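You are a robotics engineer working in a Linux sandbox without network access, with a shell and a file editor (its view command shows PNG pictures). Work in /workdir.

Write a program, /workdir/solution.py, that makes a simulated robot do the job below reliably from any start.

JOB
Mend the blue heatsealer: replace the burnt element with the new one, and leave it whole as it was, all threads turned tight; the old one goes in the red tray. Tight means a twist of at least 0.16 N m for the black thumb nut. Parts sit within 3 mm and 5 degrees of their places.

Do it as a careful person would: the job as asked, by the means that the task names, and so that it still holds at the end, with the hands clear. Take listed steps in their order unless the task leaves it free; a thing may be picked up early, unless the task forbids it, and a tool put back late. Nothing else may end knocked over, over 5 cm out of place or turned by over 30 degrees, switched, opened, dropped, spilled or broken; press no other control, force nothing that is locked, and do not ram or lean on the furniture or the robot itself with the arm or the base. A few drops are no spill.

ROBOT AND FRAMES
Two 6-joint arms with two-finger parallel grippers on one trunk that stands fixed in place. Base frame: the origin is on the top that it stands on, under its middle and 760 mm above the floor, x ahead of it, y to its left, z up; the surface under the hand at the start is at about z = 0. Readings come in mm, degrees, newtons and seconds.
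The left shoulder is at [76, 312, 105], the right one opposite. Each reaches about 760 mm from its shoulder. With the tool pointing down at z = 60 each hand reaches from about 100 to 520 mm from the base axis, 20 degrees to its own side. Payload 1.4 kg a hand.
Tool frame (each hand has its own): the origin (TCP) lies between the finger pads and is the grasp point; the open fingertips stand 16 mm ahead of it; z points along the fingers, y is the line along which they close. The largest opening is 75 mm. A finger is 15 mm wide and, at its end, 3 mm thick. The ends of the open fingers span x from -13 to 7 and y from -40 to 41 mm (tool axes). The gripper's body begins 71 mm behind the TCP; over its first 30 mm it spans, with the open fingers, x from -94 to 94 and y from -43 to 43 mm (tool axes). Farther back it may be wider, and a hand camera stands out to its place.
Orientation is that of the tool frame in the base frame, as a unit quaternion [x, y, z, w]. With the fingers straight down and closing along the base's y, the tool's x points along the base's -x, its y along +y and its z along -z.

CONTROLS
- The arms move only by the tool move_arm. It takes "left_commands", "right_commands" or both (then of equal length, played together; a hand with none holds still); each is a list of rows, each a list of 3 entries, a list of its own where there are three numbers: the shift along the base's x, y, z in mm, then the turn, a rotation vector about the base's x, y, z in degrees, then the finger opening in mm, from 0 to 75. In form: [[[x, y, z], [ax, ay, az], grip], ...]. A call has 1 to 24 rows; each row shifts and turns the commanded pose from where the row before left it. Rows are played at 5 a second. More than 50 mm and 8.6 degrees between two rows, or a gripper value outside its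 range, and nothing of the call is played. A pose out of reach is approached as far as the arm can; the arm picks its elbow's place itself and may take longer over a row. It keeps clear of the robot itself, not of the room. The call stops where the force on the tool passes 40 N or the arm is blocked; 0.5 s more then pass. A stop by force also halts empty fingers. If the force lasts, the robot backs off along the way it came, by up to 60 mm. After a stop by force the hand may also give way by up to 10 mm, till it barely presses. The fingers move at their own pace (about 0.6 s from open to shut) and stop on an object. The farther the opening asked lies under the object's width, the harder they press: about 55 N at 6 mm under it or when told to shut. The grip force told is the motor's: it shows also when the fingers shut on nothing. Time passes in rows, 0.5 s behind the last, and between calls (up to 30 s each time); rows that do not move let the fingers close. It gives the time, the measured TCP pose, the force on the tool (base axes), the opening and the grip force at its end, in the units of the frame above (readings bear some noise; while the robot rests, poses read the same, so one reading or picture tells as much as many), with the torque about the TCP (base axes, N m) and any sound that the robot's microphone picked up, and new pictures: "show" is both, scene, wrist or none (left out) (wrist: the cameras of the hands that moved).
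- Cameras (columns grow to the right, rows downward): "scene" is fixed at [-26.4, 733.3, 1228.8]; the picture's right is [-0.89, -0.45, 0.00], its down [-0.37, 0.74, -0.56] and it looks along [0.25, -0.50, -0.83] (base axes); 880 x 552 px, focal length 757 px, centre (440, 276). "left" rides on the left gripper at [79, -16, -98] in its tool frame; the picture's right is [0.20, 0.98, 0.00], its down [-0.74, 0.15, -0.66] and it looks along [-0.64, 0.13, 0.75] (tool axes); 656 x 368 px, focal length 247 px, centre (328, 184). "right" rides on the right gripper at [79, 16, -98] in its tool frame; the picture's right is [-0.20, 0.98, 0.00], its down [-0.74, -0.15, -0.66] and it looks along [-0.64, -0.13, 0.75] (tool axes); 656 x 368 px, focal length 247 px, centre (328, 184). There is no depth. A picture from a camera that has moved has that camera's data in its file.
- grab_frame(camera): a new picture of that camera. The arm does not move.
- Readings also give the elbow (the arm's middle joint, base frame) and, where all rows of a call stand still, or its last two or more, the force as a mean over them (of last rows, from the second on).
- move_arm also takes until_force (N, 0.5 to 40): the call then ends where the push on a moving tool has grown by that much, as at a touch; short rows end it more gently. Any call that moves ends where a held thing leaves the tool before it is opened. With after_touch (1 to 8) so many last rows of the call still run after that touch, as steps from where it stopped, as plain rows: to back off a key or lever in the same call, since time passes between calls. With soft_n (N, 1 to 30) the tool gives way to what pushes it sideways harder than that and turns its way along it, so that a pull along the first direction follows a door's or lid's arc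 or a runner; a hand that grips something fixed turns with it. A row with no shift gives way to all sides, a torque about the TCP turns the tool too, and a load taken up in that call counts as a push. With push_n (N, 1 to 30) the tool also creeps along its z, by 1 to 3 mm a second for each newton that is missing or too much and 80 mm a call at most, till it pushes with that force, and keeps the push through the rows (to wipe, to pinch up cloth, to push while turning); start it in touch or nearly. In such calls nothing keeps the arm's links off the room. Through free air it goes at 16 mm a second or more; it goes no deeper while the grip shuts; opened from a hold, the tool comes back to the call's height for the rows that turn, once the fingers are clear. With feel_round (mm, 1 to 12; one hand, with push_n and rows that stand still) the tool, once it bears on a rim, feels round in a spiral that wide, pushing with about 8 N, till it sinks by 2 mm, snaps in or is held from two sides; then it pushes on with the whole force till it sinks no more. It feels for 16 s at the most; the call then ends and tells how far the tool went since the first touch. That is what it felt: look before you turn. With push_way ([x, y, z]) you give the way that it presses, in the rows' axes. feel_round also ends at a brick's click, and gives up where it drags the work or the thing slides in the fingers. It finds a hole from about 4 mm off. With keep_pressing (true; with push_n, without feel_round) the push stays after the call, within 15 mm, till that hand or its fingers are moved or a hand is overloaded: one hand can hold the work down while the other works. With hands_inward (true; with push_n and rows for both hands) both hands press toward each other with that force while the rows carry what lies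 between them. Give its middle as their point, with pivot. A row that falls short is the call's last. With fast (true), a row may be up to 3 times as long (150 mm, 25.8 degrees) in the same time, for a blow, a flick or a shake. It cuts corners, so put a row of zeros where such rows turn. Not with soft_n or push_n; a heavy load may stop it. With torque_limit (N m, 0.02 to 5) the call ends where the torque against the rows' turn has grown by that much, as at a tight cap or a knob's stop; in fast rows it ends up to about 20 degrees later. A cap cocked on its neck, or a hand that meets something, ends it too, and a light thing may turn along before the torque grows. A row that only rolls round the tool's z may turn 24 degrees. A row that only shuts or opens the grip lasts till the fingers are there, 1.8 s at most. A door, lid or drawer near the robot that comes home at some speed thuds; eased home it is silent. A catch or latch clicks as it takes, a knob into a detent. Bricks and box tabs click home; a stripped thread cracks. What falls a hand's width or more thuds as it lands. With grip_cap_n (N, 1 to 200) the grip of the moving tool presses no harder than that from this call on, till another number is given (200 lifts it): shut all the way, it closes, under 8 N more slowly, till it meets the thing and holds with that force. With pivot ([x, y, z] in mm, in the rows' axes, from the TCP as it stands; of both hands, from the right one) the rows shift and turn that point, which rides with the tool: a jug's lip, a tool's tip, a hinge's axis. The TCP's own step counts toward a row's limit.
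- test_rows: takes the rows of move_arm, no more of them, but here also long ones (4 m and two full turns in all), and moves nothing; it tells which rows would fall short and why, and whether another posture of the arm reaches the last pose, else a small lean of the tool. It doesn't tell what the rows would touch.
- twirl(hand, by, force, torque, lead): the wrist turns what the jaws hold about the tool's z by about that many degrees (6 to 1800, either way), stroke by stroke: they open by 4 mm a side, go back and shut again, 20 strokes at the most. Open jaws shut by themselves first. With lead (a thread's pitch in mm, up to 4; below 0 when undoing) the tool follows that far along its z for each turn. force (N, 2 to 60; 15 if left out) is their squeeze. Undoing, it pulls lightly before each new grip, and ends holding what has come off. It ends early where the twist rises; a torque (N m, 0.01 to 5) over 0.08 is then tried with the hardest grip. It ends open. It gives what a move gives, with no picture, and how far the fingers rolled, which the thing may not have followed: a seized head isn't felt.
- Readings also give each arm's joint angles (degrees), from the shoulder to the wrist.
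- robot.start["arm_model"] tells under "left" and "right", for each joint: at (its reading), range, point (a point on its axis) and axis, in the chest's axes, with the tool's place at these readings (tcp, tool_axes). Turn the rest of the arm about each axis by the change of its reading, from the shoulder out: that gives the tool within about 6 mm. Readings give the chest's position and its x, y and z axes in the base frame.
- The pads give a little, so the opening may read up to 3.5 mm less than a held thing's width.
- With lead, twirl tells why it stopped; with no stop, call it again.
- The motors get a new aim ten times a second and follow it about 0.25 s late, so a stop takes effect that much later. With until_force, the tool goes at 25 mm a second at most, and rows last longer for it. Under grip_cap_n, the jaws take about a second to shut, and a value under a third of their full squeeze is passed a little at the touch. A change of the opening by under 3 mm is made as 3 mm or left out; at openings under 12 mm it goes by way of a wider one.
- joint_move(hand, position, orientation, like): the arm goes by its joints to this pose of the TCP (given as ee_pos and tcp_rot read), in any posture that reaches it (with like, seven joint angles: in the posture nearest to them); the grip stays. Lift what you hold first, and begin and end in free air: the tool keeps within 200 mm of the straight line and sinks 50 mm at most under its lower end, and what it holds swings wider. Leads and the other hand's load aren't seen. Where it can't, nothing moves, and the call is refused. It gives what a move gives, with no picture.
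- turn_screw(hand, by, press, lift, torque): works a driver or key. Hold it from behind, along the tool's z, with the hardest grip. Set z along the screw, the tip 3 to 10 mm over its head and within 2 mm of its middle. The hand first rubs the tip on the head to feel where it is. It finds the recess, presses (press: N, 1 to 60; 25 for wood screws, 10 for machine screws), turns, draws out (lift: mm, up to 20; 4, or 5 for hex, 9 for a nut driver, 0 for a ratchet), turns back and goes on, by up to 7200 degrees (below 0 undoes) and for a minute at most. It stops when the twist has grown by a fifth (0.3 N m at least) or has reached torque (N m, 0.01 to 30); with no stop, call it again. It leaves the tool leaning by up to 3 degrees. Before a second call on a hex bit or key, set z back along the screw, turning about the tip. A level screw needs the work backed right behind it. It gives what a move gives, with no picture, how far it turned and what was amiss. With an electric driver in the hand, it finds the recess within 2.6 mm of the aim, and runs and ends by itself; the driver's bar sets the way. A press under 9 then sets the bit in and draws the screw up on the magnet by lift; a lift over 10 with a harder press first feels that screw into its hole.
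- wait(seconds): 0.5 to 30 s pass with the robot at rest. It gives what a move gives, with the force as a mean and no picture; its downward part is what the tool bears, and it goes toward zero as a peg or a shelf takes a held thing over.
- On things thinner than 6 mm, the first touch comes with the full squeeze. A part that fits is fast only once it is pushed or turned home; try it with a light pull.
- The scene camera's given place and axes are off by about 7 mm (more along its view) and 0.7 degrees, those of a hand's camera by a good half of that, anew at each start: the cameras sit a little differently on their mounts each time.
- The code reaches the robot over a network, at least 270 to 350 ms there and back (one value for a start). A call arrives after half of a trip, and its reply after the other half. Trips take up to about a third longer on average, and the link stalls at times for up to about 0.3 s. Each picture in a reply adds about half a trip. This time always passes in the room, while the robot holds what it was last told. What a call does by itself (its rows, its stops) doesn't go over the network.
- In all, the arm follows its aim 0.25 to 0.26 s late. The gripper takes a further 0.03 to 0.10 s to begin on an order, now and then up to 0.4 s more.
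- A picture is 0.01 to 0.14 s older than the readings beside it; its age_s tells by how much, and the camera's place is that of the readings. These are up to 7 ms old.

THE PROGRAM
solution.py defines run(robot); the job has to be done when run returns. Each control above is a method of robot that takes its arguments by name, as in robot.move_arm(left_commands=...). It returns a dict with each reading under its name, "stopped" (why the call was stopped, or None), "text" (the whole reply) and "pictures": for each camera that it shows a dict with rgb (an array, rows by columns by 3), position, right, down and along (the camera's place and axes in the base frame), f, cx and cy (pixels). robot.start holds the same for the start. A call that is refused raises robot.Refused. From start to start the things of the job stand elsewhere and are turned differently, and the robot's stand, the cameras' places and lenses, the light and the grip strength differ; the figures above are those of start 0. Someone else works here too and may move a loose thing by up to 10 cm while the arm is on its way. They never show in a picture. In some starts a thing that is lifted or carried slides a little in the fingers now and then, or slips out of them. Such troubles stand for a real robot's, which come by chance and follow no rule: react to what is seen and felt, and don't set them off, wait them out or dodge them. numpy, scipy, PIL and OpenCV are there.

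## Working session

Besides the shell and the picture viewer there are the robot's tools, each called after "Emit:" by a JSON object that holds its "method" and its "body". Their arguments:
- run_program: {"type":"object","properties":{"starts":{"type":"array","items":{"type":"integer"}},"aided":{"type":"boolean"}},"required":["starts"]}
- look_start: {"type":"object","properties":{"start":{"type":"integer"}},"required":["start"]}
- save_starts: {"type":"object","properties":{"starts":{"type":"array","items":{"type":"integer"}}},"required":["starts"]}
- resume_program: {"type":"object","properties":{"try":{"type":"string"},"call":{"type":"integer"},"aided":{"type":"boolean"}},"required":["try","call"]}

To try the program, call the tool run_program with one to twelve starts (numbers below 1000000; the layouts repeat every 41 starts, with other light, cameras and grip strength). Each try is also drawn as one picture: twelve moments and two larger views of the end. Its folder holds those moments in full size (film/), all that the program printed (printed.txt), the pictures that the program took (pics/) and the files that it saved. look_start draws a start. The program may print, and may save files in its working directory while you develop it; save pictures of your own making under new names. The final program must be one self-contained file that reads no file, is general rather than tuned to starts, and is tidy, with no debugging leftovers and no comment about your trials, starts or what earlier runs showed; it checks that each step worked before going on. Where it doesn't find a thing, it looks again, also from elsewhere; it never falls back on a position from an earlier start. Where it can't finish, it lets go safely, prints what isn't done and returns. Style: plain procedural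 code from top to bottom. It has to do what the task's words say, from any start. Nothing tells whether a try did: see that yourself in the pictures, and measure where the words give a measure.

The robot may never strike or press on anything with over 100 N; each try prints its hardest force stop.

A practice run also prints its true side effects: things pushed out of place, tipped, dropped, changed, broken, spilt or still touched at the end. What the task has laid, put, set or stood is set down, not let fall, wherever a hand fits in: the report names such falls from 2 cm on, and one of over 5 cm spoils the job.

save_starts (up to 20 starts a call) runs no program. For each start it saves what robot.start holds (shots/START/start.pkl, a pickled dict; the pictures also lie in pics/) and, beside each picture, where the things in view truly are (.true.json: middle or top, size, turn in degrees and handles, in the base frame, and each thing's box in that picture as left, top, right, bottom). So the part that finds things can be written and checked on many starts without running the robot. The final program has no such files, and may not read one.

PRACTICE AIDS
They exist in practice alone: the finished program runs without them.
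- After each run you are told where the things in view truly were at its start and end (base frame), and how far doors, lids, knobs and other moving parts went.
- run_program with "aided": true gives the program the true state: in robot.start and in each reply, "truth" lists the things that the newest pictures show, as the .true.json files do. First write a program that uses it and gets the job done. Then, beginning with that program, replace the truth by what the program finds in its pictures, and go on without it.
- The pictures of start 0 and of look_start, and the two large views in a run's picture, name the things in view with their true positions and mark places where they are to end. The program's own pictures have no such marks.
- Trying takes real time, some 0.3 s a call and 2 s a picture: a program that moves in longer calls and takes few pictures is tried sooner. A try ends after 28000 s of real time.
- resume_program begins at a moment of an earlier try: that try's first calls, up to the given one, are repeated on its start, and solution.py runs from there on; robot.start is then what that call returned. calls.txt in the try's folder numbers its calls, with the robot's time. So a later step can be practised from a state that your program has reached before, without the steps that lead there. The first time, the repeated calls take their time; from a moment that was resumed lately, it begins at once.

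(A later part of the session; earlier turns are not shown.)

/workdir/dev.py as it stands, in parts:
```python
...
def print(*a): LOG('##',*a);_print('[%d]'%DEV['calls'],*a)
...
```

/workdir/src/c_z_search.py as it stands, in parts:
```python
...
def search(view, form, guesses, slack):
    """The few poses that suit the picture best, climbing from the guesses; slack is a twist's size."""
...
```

View /workdir/v/a.png

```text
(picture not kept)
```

```bash
cd /workdir && for s in 22 6; do echo == $s; awk '/checkpoint 6/,0' runs/018_start$s/log.txt | grep -v "creep\|sealer sp" | cut -c1-190 | head -34; done; echo; grep -h "TRUTH\|<" runs/018*/log.txt | cut -c1-250 | head -20
```

```text
== 22
[214|457] == checkpoint 6 call 214 look 39
[214|457] ===== fit the new element
[214|457]   grip new element x -45 pitch 20 at (-168.1 140.6 14.3|-0.1 -0.3 0.0)
[214|457]   plan 4
[216|464]     check new element True 0.93 n209 (-168.3 140.4 14.5|-0.9 0.1 -0.1) [([210.0, -80.0, 18.0], -90.0, 0)]
[218|466]     check new element True 0.90 n190 (-169.2 140.6 15.3|-1.0 0.3 -0.1) [([210.0, -80.0, 18.0], -90.0, 0)]
[224|474]     held new element 0.92 n104 (-169.2 140.2 24.2|-0.2 0.4 0.1) slid [-0.1 -0.1  0.4 -0.   0.6  0.2] [([210.0, -80.0, 26.0], -90.0, 1)]
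[224|474]   took new element opening 10.8 {8 calls}
[225|480]   carried to (0.0 0.0 78.0|0.0 0.0 0.0) at (-2.1 1.2 86.8|0.0 0.4 0.2) {1 calls}
[227|483]     held new element 0.93 n100 (-0.8 -0.5 79.0|0.2 -2.3 -0.1) slid [ 0.6  0.1  0.7  0.  -0.8  0.1] [([351.0, 88.0, 81.0], -90.0, 2)]
[230|486]     held new element 0.93 n99 (-0.9 0.0 78.6|-0.0 -2.6 -0.1) slid [ 0.2  0.1  0.5  0.  -0.4  0. ] [([350.0, 87.0, 80.0], -90.0, 2)]
[253|511]     held new element 0.92 n99 (-0.4 0.3 70.2|0.1 -2.4 0.1) slid [-0.   0.1  0.4  0.  -0.2  0. ] [([350.0, 88.0, 71.0], -90.0, 1)]
[253|511]   sink (6.5, 13.5) True {10 calls}
[261|520]     held new element 0.92 n99 (0.1 0.3 67.0|0.1 -0.5 0.1) slid [ 0.1  0.   0.2  0.  -0.2  0. ] [([350.0, 88.0, 68.0], -90.0, 1)]
[261|520]   sink (6.5, 6.5) True {8 calls}
[271|531]     held new element 0.90 n99 (0.5 0.2 62.9|-0.0 -1.4 0.2) slid [ 0.1  0.1  0.9 -0.  -1.1  0.1] [([350.0, 89.0, 64.0], -90.0, 0)]
[278|539]     held new element 0.89 n97 (0.5 0.1 63.0|0.2 -1.5 0.2) slid [ 0.1 -0.   1.  -0.1 -1.3  0. ] [([350.0, 89.0, 64.0], -90.0, 0)]
[291|553]     held new element 0.89 n97 (0.5 -0.1 63.1|0.2 -1.6 0.3) slid [ 0.1  0.   1.  -0.1 -1.3  0. ] [([351.0, 89.0, 64.0], -90.0, 0)]
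[295|557]     held new element 0.90 n100 (0.3 -0.1 62.7|-0.1 -1.2 0.2) slid [-0.1 -0.   0.9 -0.1 -1.2 -0. ] [([351.0, 89.0, 64.0], -90.0, 0)]
[298|561]   sink (0.0, 0.0) False {37 calls}
[300|564]     held new element 0.88 n99 (0.3 -0.5 78.6|-0.1 -2.4 0.0) slid [ 0.1 -0.1  0.6 -0.  -0.7 -0.1] [([351.0, 89.0, 80.0], -90.0, 1)]
[303|568]     held new element 0.89 n100 (-0.7 -0.5 76.6|0.0 -2.2 -0.1) slid [ 0.   0.   0.2 -0.  -0.1 -0. ] [([351.0, 88.0, 77.0], -90.0, 1)]
[324|591]     held new element 0.90 n101 (-1.1 0.6 67.1|0.2 -2.2 -0.2) slid [-0.1  0.   0.4  0.  -0.1 -0.1] [([350.0, 87.0, 67.0], -90.0, 1)]
[324|591]   sink (6.5, 13.5) True {7 calls}
[332|600]     held new element 0.89 n99 (-0.4 0.5 67.2|-0.1 -0.3 -0.1) slid [-0.2  0.1  0.  -0.   0.1  0. ] [([350.0, 88.0, 68.0], -90.0, 1)]
[332|600]   sink (6.5, 6.5) True {8 calls}
[342|611]     held new element 0.87 n94 (0.1 0.0 63.1|-0.1 -1.2 0.0) slid [ 0.1 -0.1  0.6 -0.  -1.1 -0. ] [([350.0, 89.0, 64.0], -90.0, 0)]
[349|618]     held new element 0.90 n101 (0.2 0.1 63.1|-0.0 -1.3 0.1) slid [ 0.1 -0.   0.9 -0.  -1.2 -0.1] [([350.0, 89.0, 64.0], -90.0, 0)]
[365|636]     held new element 0.92 n107 (0.1 -0.1 63.2|-0.1 -1.2 0.1) slid [ 0.  -0.   1.  -0.  -1.3 -0. ] [([351.0, 89.0, 64.0], -90.0, 0)]
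[368|640]   sink (0.0, 0.0) False {36 calls}
[370|643]     held new element 0.92 n107 (0.3 -0.1 79.9|0.1 -2.2 0.1) slid [ 0.2 -0.1  0.  -0.1 -0.3 -0. ] [([350.0, 89.0, 81.0], -90.0, 1)]
[374|648]     held new element 0.91 n108 (0.0 -0.3 77.4|-0.1 -2.4 -0.0) slid [ 0.1 -0.  -0.1 -0.  -0.  -0. ] [([351.0, 88.0, 78.0], -90.0, 1)]
[384|659]     held new element 0.89 n106 (-1.0 0.2 68.1|0.2 -1.6 -0.3) slid [-0.1 -0.1 -0.3 -0.   0.3 -0.1] [([350.0, 87.0, 69.0], -90.0, 1)]
[384|659]   sink (6.5, 13.5) True {10 calls}
== 6
[209|460] == checkpoint 6 call 209 look 40
[209|460] ===== fit the new element
[209|460]   grip new element x -45 pitch 20 at (-168.4 140.6 14.8|-0.8 -0.1 -0.0)
[209|460]   plan 4
[211|467]     check new element True 0.91 n194 (-168.4 140.2 14.8|-1.3 0.2 -0.1) [([210.0, -130.0, 18.0], -90.0, 0)]
[213|469]     check new element True 0.94 n194 (-169.0 140.4 15.6|-1.4 0.4 -0.2) [([210.0, -130.0, 18.0], -90.0, 0)]
[218|476]     held new element 0.91 n105 (-168.9 139.8 25.0|-0.2 -0.4 -0.2) slid [ 0.5 -0.1  0.4 -0.1 -0.3  0.2] [([211.0, -130.0, 27.0], -90.0, 0)]
[218|476]   took new element opening 10.5 {7 calls}
[219|483]   carried to (0.0 0.0 78.0|0.0 0.0 0.0) at (0.6 2.1 86.4|0.3 -0.0 0.1) {1 calls}
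[221|485]     held new element 0.91 n104 (1.0 1.3 79.1|0.2 -2.1 0.2) slid [ 0.2  0.1  0.8  0.  -0.6  0.1] [([349.0, 39.0, 80.0], -90.0, 1)]
[236|501]     held new element 0.92 n102 (-0.4 0.8 74.7|0.2 -2.1 0.0) slid [-0.1  0.   0.3  0.  -0.1 -0. ] [([350.0, 38.0, 76.0], -90.0, 1)]
[247|513]     held new element 0.91 n102 (-0.0 0.3 69.4|0.1 -2.0 -0.0) slid [-0.1  0.   0.  -0.   0.1 -0. ] [([350.0, 38.0, 70.0], -90.0, 1)]
[247|513]   sink (6.5, 13.5) True {6 calls}
[253|520]     held new element 0.92 n101 (0.0 0.0 66.7|-0.0 0.1 0.1) slid [-0.1  0.   0.1 -0.   0.  -0. ] [([350.0, 39.0, 68.0], -90.0, 1)]
[253|520]   sink (6.5, 6.5) True {6 calls}
[261|528]     held new element 0.85 n97 (0.4 0.2 62.3|-0.2 -1.1 -0.0) slid [ 0.3 -0.1  0.3 -0.1 -1.   0. ] [([350.0, 39.0, 64.0], -90.0, 0)]
[268|536]     held new element 0.86 n99 (0.2 0.3 63.0|0.3 -1.3 0.1) slid [ 0.   0.1  1.5  0.  -1.4  0. ] [([350.0, 39.0, 64.0], -90.0, 0)]
[281|550]     held new element 0.88 n100 (0.1 -0.1 63.3|0.1 -1.3 0.2) slid [-0.1  0.1  1.2  0.  -1.1 -0. ] [([351.0, 39.0, 64.0], -90.0, 0)]
[285|555]     held new element 0.86 n101 (0.1 -0.1 62.8|-0.3 -1.0 0.2) slid [ 0.1 -0.   0.5 -0.1 -1.   0.1] [([351.0, 39.0, 64.0], -90.0, 0)]
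[288|558]   sink (0.0, 0.0) False {35 calls}
[290|562]     held new element 0.90 n108 (0.4 -0.5 76.8|-0.1 -2.0 0.0) slid [ 0.1 -0.1  0.1 -0.1 -0.4 -0. ] [([351.0, 39.0, 78.0], -90.0, 1)]
[291|563]     held new element 0.92 n109 (0.7 -0.5 77.6|0.0 -2.6 0.1) slid [ 0.1  0.1  0.6  0.  -0.5  0. ] [([351.0, 39.0, 78.0], -90.0, 1)]
[312|586]     held new element 0.93 n111 (-0.4 0.4 70.1|0.1 -1.9 -0.2) slid [-0.1 -0.  -0.   0.   0.2 -0.1] [([350.0, 38.0, 71.0], -90.0, 1)]
[312|586]   sink (6.5, 13.5) True {7 calls}
[319|594]     held new element 0.91 n108 (0.1 0.3 66.2|0.1 0.3 -0.0) slid [-0.1  0.   0.  -0.   0.   0. ] [([350.0, 39.0, 67.0], -90.0, 2)]
[319|594]   sink (6.5, 6.5) True {7 calls}
[327|602]     held new element 0.89 n106 (-0.0 0.0 62.8|-0.3 -0.9 -0.1) slid [-0.1 -0.1  0.4 -0.1 -0.8 -0.1] [([350.0, 39.0, 64.0], -90.0, 0)]
[334|610]     held new element 0.90 n110 (0.1 0.0 62.8|-0.1 -0.9 0.0) slid [ 0.  -0.   0.6 -0.1 -0.8 -0. ] [([350.0, 39.0, 64.0], -90.0, 0)]
[338|615]     held new element 0.89 n110 (0.1 -0.1 62.3|-0.2 -0.7 -0.1) slid [ 0.2 -0.1  0.2 -0.1 -0.8  0. ] [([350.0, 39.0, 64.0], -90.0, 0)]
[348|626]     held new element 0.91 n111 (-0.1 -0.3 62.8|-0.0 -0.6 0.0) slid [-0.2  0.   0.9 -0.  -0.5 -0.1] [([351.0, 39.0, 64.0], -90.0, 0)]
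[354|632]   sink (0.0, 0.0) False {35 calls}
[356|636]     held new element 0.91 n110 (0.2 -1.0 78.4|0.1 -2.0 -0.0) slid [ 0.  -0.   0.  -0.1 -0.1  0. ] [([351.0, 39.0, 79.0], -90.0, 1)]
[362|642]     held new element 0.90 n108 (0.4 0.2 76.6|-0.0 -2.4 0.1) slid [ 0.1 -0.  -0.  -0.  -0.2  0. ] [([350.0, 39.0, 78.0], -90.0, 2)]
[371|652]     held new element 0.91 n111 (0.1 0.3 70.1|0.1 -2.4 0.2) slid [ 0.1  0.   0.2 -0.  -0.2  0. ] [([350.0, 39.0, 71.0], -90.0, 1)]

[520|841]    TRUTH moved element [216.0, -131.0, 16.0] [215.0, -131.0, 4.0] -90.0
[59|161]    <stopped in row 4 (right hand): the held thing left the tool; the commanded pose is now the measured one>
  File "solution.py", line 1182, in <genexpr>
[501|800]    TRUTH moved element [165.0, -79.0, 12.0] [167.0, -81.0, 4.0] -90.0
[727|1072]    TRUTH moved element [165.0, -80.0, 12.0] [166.0, -81.0, 4.0] -90.0
[979|1373]    TRUTH moved element [167.0, -81.0, 13.0] [166.0, -81.0, 4.0] -90.0
[1169|1603]    TRUTH moved element [166.0, -80.0, 13.0] [166.0, -82.0, 4.0] -90.0
[1394|1872]    TRUTH moved element [167.0, -82.0, 16.0] [166.0, -81.0, 4.0] -90.0
[1675|2204]    TRUTH moved element [164.0, -81.0, 13.0] [165.0, -83.0, 4.0] -90.0
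[1915|2491]    TRUTH moved element [168.0, -81.0, 16.0] [167.0, -81.0, 4.0] -90.0
[1922|2502]    <stopped in row 5 (right hand): the held thing left the tool; the commanded pose is now the measured one>
[226|473]    <right hand out of reach, approached as far as the arm can: row 1 (row 1: the arm can't take that pose from this posture; short by 0.0 mm and 4.0 degrees)>
[248|501]    TRUTH moved red tray [440.0, -220.0, 11.0] [444.0, -217.0, 11.0] 0.0
  File "solution.py", line 1182, in <genexpr>
```

```bash
cd /workdir && python - <<'E'
import re,glob,numpy as np
for f in sorted(glob.glob('runs/018*/log.txt')):
    for l in open(f):
        m=re.search(r'held (.*?) (\d\.\d\d) n\d+ .*slid \[(.*?)\]',l)
        if m:
            s=np.array(m.group(3).split(),float)
            if np.abs(s).max()>2.2 or float(m.group(2))<0.7: print(f[9:16],l[:200].strip())
E
echo; tail -22 runs/018_start22/log.txt | head -12 | cut -c1-200; echo; grep -v swing runs/018_start18/log.txt | sed -n '12,34p' | cut -c1-200; echo;  awk '/checkpoint 5/,0' runs/018_start4/log.txt | cut -c1-200 | head -40
```

```text
start0/ [86|190]     held end nut 0.82 n35 (-112.3 -2.4 89.9|-0.7 3.9 23.8) slid [-0.3 -0.5 -0.3 -0.1  4.1  0. ] [([400.0, 152.0, 73.0], -90.0, 0), ([401.0, -74.0, 98.0], -13.0, 1)]
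start0/ [89|199]     held end nut 0.91 n40 (-187.3 6.6 10.3|0.3 -4.9 -65.0) slid [ 2.9 -0.2 -1.6 -0.1 -5.  -0. ] [([400.0, 152.0, 73.0], -90.0, 0), ([390.0, -151.0, 20.0], -101.0, 5)]
start4/ [248|501]     held burnt element 0.87 n78 (-311.4 4.5 15.0|0.0 9.2 -90.6) slid [ 4.6 -0.5 13.9 -0.1  3.6 -0. ] [([400.0, -222.0, 20.0], -180.0, 7)]

[1900|2467]       creep False want [ 0.  -2.2 -1.   0.  -2.2 -1. ] got [ 0.1 -0.3  1.7  0.1  0.1  1.8] F [-0.4  1.3  5.6] {3 calls}
[1901|2468]   look 251 sealer sp 1.9 [-0.2  0.1 -0.5  0.   0.   0. ] 0.96 n113
[1901|2468]     held new element 0.89 n107 (-0.0 -0.4 62.6|-0.0 -0.5 0.0) slid [-0.1 -0.1  0.3 -0.  -0.4 -0.1] [([351.0, 89.0, 64.0], -90.0, 0)]
[1904|2471]       creep False want [ 2.2 -0.  -1.   2.2 -0.  -1. ] got [-0.  -0.2  2.3 -0.  -0.2  1.7] F [-1.6 -3.1  1.9] {3 calls}
[1907|2475]       creep False want [-2.2 -0.  -1.  -2.2  0.  -1. ] got [-0.8 -0.6  3.  -0.8 -0.4  5.5] F [1.5 2.9 2. ] {3 calls}
[1907|2475]   sink (0.0, 0.0) False {35 calls}
[1907|2475] ## trouble: the right hand cannot reach where it has to
[1909|2482]   carried to (-170.0 185.0 0.0|0.0 0.0 0.0) at (-169.9 183.1 15.5|-0.0 0.2 -0.1) {2 calls}
[1910|2483]   look 252 sealer sp 1.9 [ 0.1 -0.3 -0.2  0.  -0.1  0.1] 0.97 n179
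[1910|2483]     held new element 0.90 n111 (-169.7 183.1 15.7|-0.1 -0.4 -0.2) slid [ 0.2 -0.1  0.2 -0.1 -0.6 -0. ] [([168.0, -81.0, 16.0], -90.0, 0)]
[1915|2491]    TRUTH moved element [168.0, -81.0, 16.0] [167.0, -81.0, 4.0] -90.0
[1915|2491]   look 253 sealer sp 1.9 [ 0.1 -0.   0.1  0.  -0.   0.1] 0.99 n159

[12|29]     SEARCH new element (-168.0 140.0 13.9|0.1 -0.0 -0.0) [([210.0, -180.0, 18.0], -90.0, 0)]
[14|34]   look 7 sealer sp 2.2 [-0.   0.3 -0.2 -0.1 -0.  -0.1] 0.93 n569
[14|34]     SEARCH tray (-309.7 -42.5 -1.1|-0.1 -0.2 89.3) [([390.0, -320.0, 11.0], 0.0, 0)]
[16|40]   look 8 sealer sp 2.9 [0. 0. 0. 0. 0. 0.] 0.00 n0
[16|40]     SEARCH tray (-309.8 -39.9 -0.4|-0.5 -0.2 89.8) [([390.0, -320.0, 11.0], 0.0, 0)]
[16|40] == checkpoint 1 call 16 look 8
[16|40] ===== take the end nut off
[16|40]   span -58 122
[18|47]   look 9 sealer sp 2.4 [-0.7  1.1  0.2 -0.   0.2  0.2] 0.90 n725
[18|47]     check end nut True 0.95 n59 (-114.2 0.2 65.1|0.3 0.3 -0.0) [([350.0, 102.0, 73.0], -90.0, 0), ([350.0, -126.0, 73.0], -90.0, 0)]
[20|51]   look 10 sealer sp 2.5 [-0.1 -0.  -0.  -0.3  0.5 -0.1] 0.96 n356
[22|57]   look 11 sealer sp 2.7 [-0.3 -0.  -0.3 -0.   0.3  0.1] 0.91 n239
[24|60]   look 12 sealer sp 2.2 [-0.   0.1 -0.1  0.   0.2 -0. ] 0.91 n248
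[57|153]   look 13 sealer sp 2.1 [ 0.6 -0.4 -0.3 -0.1  0.3 -0.1] 0.99 n316
[57|153]     held end nut 0.95 n39 (-113.5 -1.4 90.5|-0.5 0.4 32.0) slid [ 0.2 -0.3  1.  -0.1  0.3  0. ] [([350.0, 102.0, 73.0], -90.0, 0), ([352.0, -126.0, 99.0], 84.0, 0)]
[59|161]    <stopped in row 4 (right hand): the held thing left the tool; the commanded pose is now the measured one>
[59|161] ## trouble: the end nut slipped out of the fingers
[63|167]   look 14 sealer sp 2.0 [ 0.1 -0.6  0.3  0.  -0.  -0.1] 0.93 n573
[63|167]     SEARCH end nut (-195.7 25.1 0.6|0.1 0.0 -29.7) [([350.0, 102.0, 73.0], -90.0, 0), ([326.0, -208.0, 8.0], -2.0, 0)]
[65|173]   look 15 sealer sp 2.2 [-0.  -0.  -0.2 -0.1 -0.2  0.1] 0.93 n327
[65|173]     SEARCH end nut (-195.9 23.9 -0.4|0.1 0.0 -71.8) [([350.0, 102.0, 73.0], -90.0, 0), ([326.0, -208.0, 8.0], -2.0, 0)]
[65|173] ## Traceback (most recent call last):
  File "solution.py", line 1723, in run

[209|433] == checkpoint 5 call 209 look 34
[209|433] ===== put the burnt element in the tray
[209|433]   grip burnt element x -45 pitch 20 at (0.0 0.0 60.0|0.0 0.0 0.0)
[209|433]   plan 4
[211|438]   look 35 sealer sp 2.0 [ 0.7 -0.1  0.5 -0.   0.5  0.2] 0.84 n276
[211|438]     check burnt element True 0.87 n179 (0.1 -0.2 59.9|-0.5 -0.0 0.1) [([400.0, 88.0, 64.0], -90.0, 0)]
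[213|441]   look 36 sealer sp 2.0 [-0.1  0.2  0.2  0.2  0.3 -0.1] 0.86 n313
[213|441]     check burnt element True 0.85 n179 (0.2 -0.4 60.0|-0.6 -0.2 0.2) [([400.0, 88.0, 64.0], -90.0, 0)]
[218|448]   look 37 sealer sp 2.0 [-0.1 -0.  -0.3 -0.   0.1 -0.1] 1.00 n115
[218|448]     held burnt element 0.91 n102 (1.2 -1.0 83.1|-0.0 -1.0 0.4) slid [ 0.2 -0.3 -0.2 -0.  -0.7  0.1] [([401.0, 89.0, 86.0], -90.0, 0)]
[218|448]   took burnt element opening 10.9 {7 calls}
[220|461]   carried to (-313.6 -14.0 4.0|0.0 0.0 -90.3) at (-311.5 -14.3 21.8|0.7 -0.0 -90.1) {2 calls}
[221|462]   look 38 sealer sp 2.5 [ 0.3 -0.5 -0.4 -0.2 -0.1  0. ] 0.92 n51
[221|462]     held burnt element 0.84 n99 (-310.9 -13.8 21.6|0.9 1.1 -90.1) slid [-0.5  0.1 -0.7  0.1  1.1 -0. ] [([415.0, -222.0, 23.0], 180.0, 2)]
[221|462]     check tray False 0.63 n71 (-309.6 -14.0 -2.0|0.5 0.3 -90.1) [([440.0, -220.0, 11.0], 0.0, 0)]
[221|462]     SEARCH tray (-310.4 12.5 0.8|0.2 -0.3 -90.3) [([440.0, -220.0, 11.0], 0.0, 0)]
[222|466]   carried to (-310.4 12.5 4.0|0.0 0.0 -90.3) at (-309.4 11.0 24.4|0.0 -0.4 -90.2) {1 calls}
[223|467]   look 39 sealer sp 2.2 [ 0.2  0.3  0.6 -0.1 -0.1  0.1] 1.00 n79
[223|467]     held burnt element 0.93 n106 (-309.8 11.1 24.0|0.1 -0.2 -90.3) slid [ 0.   0.  -0.   0.   0.2 -0. ] [([390.0, -221.0, 25.0], 180.0, 0)]
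[223|467]     check tray True 0.80 n67 (-310.3 14.0 0.7|0.2 -0.2 -90.3) [([440.0, -220.0, 11.0], 0.0, 0)]
[226|473]    <right hand out of reach, approached as far as the arm can: row 1 (row 1: the arm can't take that pose from this posture; short by 0.0 mm and 4.0 degrees)>
[226|473] ## trouble: the right hand fell short
[228|476]   grip burnt element x -45 pitch 20 at (-308.2 3.6 19.8|0.5 -2.8 -90.3)
[230|478]   look 40 sealer sp 2.1 [ 0.4 -0.2  0.8 -0.  -0.2  0.1] 0.96 n79
[230|478]     check burnt element False 0.62 n120 (-307.1 -2.4 21.3|0.5 -1.3 -88.9) [([398.0, -220.0, 18.0], 180.0, 6)]
[230|478]     check burnt element True 0.78 n161 (-308.0 2.0 16.2|0.5 4.5 -90.1) [([398.0, -220.0, 18.0], 180.0, 6)]
[230|478]   grip burnt element x -45 pitch 20 at (-308.0 2.0 16.2|0.5 4.5 -90.1)
[232|481]   look 41 sealer sp 2.0 [ 0.5 -0.1  0.6 -0.1 -0.2  0.1] 0.98 n76
[232|481]     check burnt element True 0.90 n187 (-308.2 3.2 15.0|0.4 5.6 -90.3) [([398.0, -220.0, 18.0], 180.0, 6)]
[234|484]   look 42 sealer sp 1.9 [ 0.2 -0.2  0.1 -0.1 -0.1  0.1] 1.00 n71
[234|484]     check burnt element True 0.85 n180 (-308.4 2.9 14.6|0.4 5.8 -90.4) [([398.0, -220.0, 18.0], 180.0, 6)]
[248|501]    TRUTH moved red tray [440.0, -220.0, 11.0] [444.0, -217.0, 11.0] 0.0
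[248|501]   look 43 sealer sp 2.0 [-0.1 -0.1  0.3  0.  -0.1  0.1] 0.98 n57
[248|501]     held burnt element 0.87 n78 (-311.4 4.5 15.0|0.0 9.2 -90.6) slid [ 4.6 -0.5 13.9 -0.1  3.6 -0. ] [([400.0, -222.0, 20.0], -180.0, 7)]
[248|501]   took burnt element opening 11.0 {16 calls}
[248|501] ## trouble: the tray is out of reach
[248|501] ## trouble: there is no free place for the burnt element
[248|501] ## trouble: there is no free place for the burnt element
[248|501] ## trouble: there is no free place for the burnt element
[248|501] ## trouble: there is no free place for the burnt element
```

```bash
cd /workdir && awk '/checkpoint 7/,0' runs/018_start6/log.txt | cut -c1-200 | head -20; awk '/checkpoint 4/,/checkpoint 5/' runs/018_start6/log.txt | cut -c1-200 | tail -8; grep -n "held\|check" runs/018_start6/log.txt | grep -i cover | cut -c1-200
```

```text
[398|683] == checkpoint 7 call 398 look 66
[398|683] ===== fit the cover
[398|683]   grip cover x -45 pitch 20 at (40.0 100.1 0.2|-0.3 -0.1 0.1)
[398|683]   plan 4
[400|688]   look 67 sealer sp 1.9 [-0.5  0.2  0.  -0.1  0.1 -0. ] 0.91 n231
[400|688]     check cover False 0.25 n69 (40.1 104.7 0.6|-1.7 -0.2 -0.3) [([275.0, 106.0, 5.0], -90.0, 0)]
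[400|688]     check cover True 1.00 n157 (68.1 75.2 0.1|-0.2 0.0 -0.2) [([275.0, 106.0, 5.0], -90.0, 0)]
[400|688] ## trouble: the right hand cannot get at the cover
[402|692] ## trouble: the right hand cannot get at the cover
[402|692] ## trouble: the right hand cannot get at the cover
[402|692] ## trouble: the right hand cannot get at the cover
[402|692] ## trouble: the right hand cannot get at the cover
[402|692] ## trouble: the right hand cannot get at the cover
[402|692] ## trouble: the right hand cannot get at the cover
[402|692] ## trouble: the right hand cannot get at the cover
[402|692] ## NOT DONE 7
[402|692] == checkpoint end call 402 look 67
[184|411]     held cover 0.81 n81 (0.4 -0.6 83.0|-0.1 -0.0 -0.3) slid [-0.2 -0.4  0.5 -0.3  0.1 -0.1] [([351.0, 38.0, 88.0], -90.0, 0)]
[184|411]   took cover opening 16.4 {7 calls}
[185|415]   carried to (40.0 100.0 0.0|0.0 0.0 0.0) at (39.0 101.5 12.4|0.0 -0.1 0.1) {1 calls}
[186|416]   look 34 sealer sp 2.1 [-0.7  0.2 -0.7 -0.2 -0.2  0.1] 0.83 n216
[186|416]     held cover 0.94 n91 (38.8 100.7 13.1|0.0 -0.3 0.0) slid [-0.1 -0.   0.2 -0.1 -0.1  0. ] [([249.0, 77.0, 18.0], -90.0, 0)]
[191|424]   look 35 sealer sp 2.0 [ 0.7 -0.3  0.3  0.   0.  -0.2] 0.99 n238
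[191|424]     check cover True 0.96 n169 (40.0 100.1 0.2|-0.3 -0.1 0.1) [([250.0, 79.0, 5.0], -90.0, 0)]
[191|424] == checkpoint 5 call 191 look 35
141:[177|401]     check cover True 0.97 n171 (-0.1 -0.0 60.1|-0.5 0.0 -0.0) [([350.0, 38.0, 65.0], -90.0, 0)]
143:[179|403]     check cover True 0.95 n156 (-0.1 0.0 60.2|-0.3 -0.1 -0.1) [([350.0, 38.0, 65.0], -90.0, 0)]
145:[184|411]     held cover 0.81 n81 (0.4 -0.6 83.0|-0.1 -0.0 -0.3) slid [-0.2 -0.4  0.5 -0.3  0.1 -0.1] [([351.0, 38.0, 88.0], -90.0, 0)]
149:[186|416]     held cover 0.94 n91 (38.8 100.7 13.1|0.0 -0.3 0.0) slid [-0.1 -0.   0.2 -0.1 -0.1  0. ] [([249.0, 77.0, 18.0], -90.0, 0)]
151:[191|424]     check cover True 0.96 n169 (40.0 100.1 0.2|-0.3 -0.1 0.1) [([250.0, 79.0, 5.0], -90.0, 0)]
292:[400|688]     check cover False 0.25 n69 (40.1 104.7 0.6|-1.7 -0.2 -0.3) [([275.0, 106.0, 5.0], -90.0, 0)]
293:[400|688]     check cover True 1.00 n157 (68.1 75.2 0.1|-0.2 0.0 -0.2) [([275.0, 106.0, 5.0], -90.0, 0)]
```

```bash
cd /workdir && wc -l src/*.py dev.py main.py && cat src/a_geom.py src/b_model.py
```

```text
   83 src/a_geom.py
  146 src/b_model.py
  217 src/c_vision.py
  102 src/c_z_search.py
  228 src/d_arm.py
  164 src/e_plan.py
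  172 src/e_see.py
  249 src/f_handle.py
  126 src/g_nut.py
  160 src/h_job.py
   79 dev.py
    1 main.py
 1727 total
"""Mend the blue heatsealer: swap its burnt element for the new one.

The hand cameras are matched against edge models of the sealer and its parts. That gives the
parts' poses and, from the sealer, the gap between each arm's readings and its true pose.
Lengths are in mm and angles in degrees. A pose is a 4 x 4 matrix in the base frame. A twist is
a shift and a rotation vector about a given point.
"""
from itertools import product

import cv2
import numpy as np
from scipy.spatial.distance import cdist
from scipy.spatial.transform import Rotation

EX, EY, EZ = np.eye(3)
ORIGIN = np.zeros(3)


class Trouble(Exception):
    """A step did not work."""


# ---------------------------------------------------------------- geometry

def rot(vector):
    return cv2.Rodrigues(np.radians(np.asarray(vector, float)))[0]


def rotvec(R):
    return Rotation.from_matrix(R).as_rotvec(degrees=True)


def pose(place=ORIGIN, R=np.eye(3)):
    T = np.eye(4)
    T[:3, :3], T[:3, 3] = R, place
    return T


def flat(x, y, z=0.0, yaw=0.0):
    return pose((x, y, z), rot(EZ * yaw))


def inv(T):
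    return pose(-T[:3, :3].T @ T[:3, 3], T[:3, :3].T)


def apply(T, points):
    return np.asarray(points) @ T[:3, :3].T + T[:3, 3]


def unit(v):
    return v / np.maximum(np.linalg.norm(v, axis=-1, keepdims=True), 1e-9)


def twist(x, centre):
    R = rot(x[3:])
    return pose(centre + x[:3] - R @ centre, R)


def gap(A, B):
    """The twist about B's origin that takes pose B to pose A."""
    return np.r_[A[:3, 3] - B[:3, 3], rotvec(A[:3, :3] @ B[:3, :3].T)]


def raised(T, height):
    return pose(EZ * height) @ T


def level(T):
    return flat(*T[:3, 3], yaw_of(T))


def yaw_of(T):
    return np.degrees(np.arctan2(T[1, 0], T[0, 0]))


def tilt_of(T):
    return np.degrees(np.arccos(np.clip(T[2, 2], -1, 1)))


def wrap(angle, period=360.0):
    return (angle + period / 2) % period - period / 2

# ---------------------------------------------------------------- shapes
# An edge sample is a row: point, tangent, the normals of its two faces, radius of its rounding.
# A solid hides edges: a box or an upright cylinder, given by its lowest and highest corner.
# Marks are points of a known tint. A part's origin is in the middle of its underside.

def line(a, b, n1, n2, radius=0.0, step=4.0):
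    a, b = np.array(a, float), np.array(b, float)
    count = max(3, int(np.linalg.norm(b - a) / step))
    along = (np.arange(count)[:, None] + 0.5) / count
    return np.c_[a + (b - a) * along, np.tile(np.r_[unit(b - a), n1, n2, radius], (count, 1))]


def ring(centre, radius, count, facing=EZ, outward=1):
    angle = np.arange(count) * 2 * np.pi / count
    out = np.c_[np.cos(angle), np.sin(angle), 0 * angle]
    return np.c_[centre + radius * out, np.cross(EZ, out), np.tile(facing, (count, 1)), outward * out, 0 * angle]


def rectangle(x, y, z, facing=EZ, outward=1):
    return np.concatenate([np.r_[line((-x, s * y, z), (x, s * y, z), facing, outward * s * EY),
                                 line((s * x, -y, z), (s * x, y, z), facing, outward * s * EX, step=1.5)]
                           for s in (-1, 1)])


def shaft(x, radius, low, high):
    return np.concatenate([line((x, 0, low), (x, 0, high), a * EX, b * EY, radius, 1.5)
                           for a in (-1, 1) for b in (-1, 1)])


def grid(xs, ys, zs):
    return np.stack(np.meshgrid(xs, ys, zs), -1).reshape(-1, 3).astype(float)


def box(x, y, low, high, x0=0.0, y0=0.0):
    return "box", np.array([x0 - x, y0 - y, low]), np.array([x0 + x, y0 + y, high])


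def cylinder(radius, low, high, x0=0.0):
    return ("cylinder",) + box(radius, radius, low, high, x0)[1:]


def shape(edges, solids, marks):
    low, high = np.min([s[1] for s in solids], 0), np.max([s[2] for s in solids], 0)
    return {"edges": np.concatenate(edges), "solids": solids, "marks": marks, "low": low, "high": high,
            "skin": grid(*[np.linspace(a, b, 2 + int((b - a) / 14)) for a, b in zip(low, high)])}


STUD_X, PIN_X, DECK, TRAY_FLOOR, REST_TOP = 114.0, 90.0, 60.0, 4.0, 14.0


def body_shape():
    """x runs toward the hinge and y toward the label; the origin is on the table under the element."""
    r = 5.6
    x0, x1, y, low, high = -132.9 + r, 195.5 - r, 40.1 - r, 4.4 + r, DECK - r
    edges = [line((x0, -y, high), (x0, y, high), EZ, -EX, r, 3), line((x0, -y, low), (x0, y, low), -EZ, -EX, r),
             line((x1, -y, low), (x1, y, low), -EZ, EX, r)]
    solids = [box(162, 38.3, 6, 58.3, 31), box(158, 34.5, 50, DECK, 31), box(20, 30, DECK, 100, 172)]
    for s in (-1, 1):
        stud, pin = s * STUD_X, s * PIN_X
        edges += [line((x0, s * y, high), (140, s * y, high), EZ, s * EY, r),
                  line((x0, s * y, low), (x1, s * y, low), -EZ, s * EY, r, 8),
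                  line((x0, s * y, low), (x0, s * y, high), -EX, s * EY, r, 3),
                  line((x1, s * y, low), (x1, s * y, high), EX, s * EY, r, 5),
                  ring((stud, 0, 62), 7, 20), shaft(stud, 2.45, 65, 75.5), ring((stud, 0, 77.5), 1.5, 8),
                  shaft(pin, 1.9, 60.5, 69.5)]
        solids.append(cylinder(2.3, DECK, 77.5, stud))
    label, socket, dial = pose((44.1, 40.3, 30.8), rot(-90 * EX)), pose((-133.1, 0, 27.3), rot(-90 * EY)), \
        pose((-78, 40, 30.8), rot(-90 * EX))
    for T, rows in ((label, rectangle(47.2, 15.4, 0)), (socket, rectangle(9.9, 13.4, 0)),
                    (dial, np.r_[ring((0, 0, 11.5), 11, 20), shaft(0, 11, 3, 10)])):
        if T is not dial:
            rows[:, 9:12] = EZ
        edges.append(np.c_[apply(T, rows[:, :3]), (rows[:, 3:12].reshape(-1, 3) @ T[:3, :3].T).reshape(-1, 9), rows[:, 12]])
    return shape(edges, solids, {"blue": np.r_[grid(range(-125, 151, 25), (-33, 33), [DECK]), grid([-132], (-28, 28), (15, 45))]})


def frame_shape():
    edges, solids = [rectangle(100, 10.1, 3, outward=-1)], []
    for s in (-1, 1):
        edges += [line((s * 127, -24, 3), (s * 127, 24, 3), EZ, s * EX, step=2.5),
                  line((-70, s * 24, 11.7), (70, s * 24, 11.7), EZ, s * EY),
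                  line((-70, s * 21.9, 11.7), (70, s * 21.9, 11.7), EZ, -s * EY, step=8),
                  ring((s * STUD_X, 0, 3), 3.1, 12, outward=-1)]
        for e in (-1, 1):
            edges += [line((e * 70, s * 24, 3), (e * 127, s * 24, 3), EZ, s * EY),
                      line((e * 69.7, s * 24, 3), (e * 69.7, s * 24, 11.7), e * EX, s * EY, step=2)]
        solids += [box(70, 1.1, 0, 11.7, 0, s * 22.9), box(127, 6.95, 0, 3, 0, s * 17.05),
                   box(13.5, 24, 0, 3, s * 113.5)]
    return shape(edges, solids, {"plain": grid(range(-120, 121, 30), (-16, 16), [3])})


def cover_shape():
    edges = [rectangle(84, 8.6, 10)]
    for s in (-1, 1):
        edges += [line((-84, s * 19.9, 2), (84, s * 19.9, 2), EZ, s * EY)]
        edges += [line((e * 84, s * 8.6, 2), (e * 84, s * 19.9, 2), EZ, e * EX, step=2) for e in (-1, 1)]
    return shape(edges, [box(84, 8.6, 0, 10), box(84, 19.9, 0, 2)], {"warm": grid(range(-78, 79, 26), (-14, 0, 14), [2])})


def element_shape(marks):
    edges = [rectangle(97.8, 5.9, 7.4), rectangle(97.8, 5.9, 0, -EZ)]
    for s in (-1, 1):
        edges += [ring((s * PIN_X, 0, 7.4), 2.75, 12, outward=-1), ring((s * PIN_X, 0, 0), 2.75, 12, -EZ, -1),
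                  line((s * 82.3, -5.9, 7.4), (s * 82.3, 5.9, 7.4), EZ, EZ, step=2),
                  line((-80, s * 2, 7.7), (80, s * 2, 7.7), EZ, EZ, step=8)]
        edges += [line((s * 97.8, e * 5.9, 0), (s * 97.8, e * 5.9, 7.4), s * EX, e * EY, step=2) for e in (-1, 1)]
    return shape(edges, [box(97.8, 5.9, 0, 7.4)], dict(marks, warm=grid((-95, -85, 85, 95), (-3, 3), [7.4])))


def nut_shape():
    edges = [ring((0, 0, 16), 12.25, 32), ring((0, 0, 5.3), 12.25, 32, -EZ), shaft(0, 12.4, 6, 15),
             ring((0, 0, 16), 2.55, 12, outward=-1), ring((0, 0, 0), 2.55, 12, -EZ, -1)]
    return shape(edges, [cylinder(12.25, 5.3, 16), cylinder(7.5, 0, 5.3)], {"plain": grid((-6, 0, 6), (-6, 0, 6), [11])})


def tray_shape():
    edges, solids = [], [box(123, 40.5, 1, TRAY_FLOOR)]
    for s in (-1, 1):
        edges += [line((-112, s * 42.2, 20.5), (112, s * 42.2, 20.5), EZ, s * EY),
                  line((s * 124.7, -30, 20.5), (s * 124.7, 30, 20.5), EZ, s * EX, step=2),
                  line((-112, s * 40.5, 3), (112, s * 40.5, 3), -EZ, s * EY, 2, 8),
                  line((s * 123, -30, 3), (s * 123, 30, 3), -EZ, s * EX, 2, 6)]
        solids += [box(124, 1, 3, 20, 0, s * 40.5), box(1, 41.5, 3, 20, s * 123)]
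    return shape(edges, solids, {"red": grid(range(-115, 116, 23), (-34, 34), [20])})


RIBBON = grid(range(-70, 71, 20), [0], [7.4])
SHAPES = {"sealer": body_shape(), "tray": tray_shape(), "cover": cover_shape(), "frame": frame_shape(),
          "burnt element": element_shape({"dark": RIBBON}), "new element": element_shape({"pale": RIBBON + 3.8 * EY}),
          "end nut": nut_shape(), "hinge nut": nut_shape()}
SEATS = {"burnt element": flat(0, 0, DECK), "new element": flat(0, 0, DECK), "cover": flat(0, 0, DECK),
         "frame": flat(0, 0, DECK + 2), "end nut": flat(-STUD_X, 0, DECK + 5), "hinge nut": flat(STUD_X, 0, DECK + 5)}
NUTS = ("end nut", "hinge nut")
# Where a part is gripped: its width there, and the grasp point's height and place along it.
GRIPS = {"frame": (48, 18.5, -50), "cover": (17, 20, -45), "burnt element": (12, 18.3, -45),
         "new element": (12, 18.3, -45), "end nut": (24.5, 23.5, 0), "hinge nut": (24.5, 23.5, 0)}

# The outlines of the right hand's shut fingers as its camera sees them, and that camera's mount,
# in the tool frame. The left hand is the mirror image.
FINGERS = (np.array([[4.71, -25.37, -64.17], [6.81, -23.08, -49.73], [6.56, -7.8, -12.49], [6.37, -3.14, 14.93],
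                     [5.56, -0.56, 14.81], [-6.05, -0.04, 13.17], [-48.35, -2.47, -34.11]]),
           np.array([[-57.63, 2.34, -45.32], [-9.05, -0.79, 9.75], [4.55, -0.19, 16.2], [6.26, 2.29, 15.25],
                     [6.35, 7.22, -12.55], [6.31, 24.94, -54.71], [6.17, 24.97, -62.33], [-41.98, 24.05, -63.06]]))
MOUNT = pose((78.62, 16.3, -98.21), rot((-29.499, -36.235, 96.816)))
```

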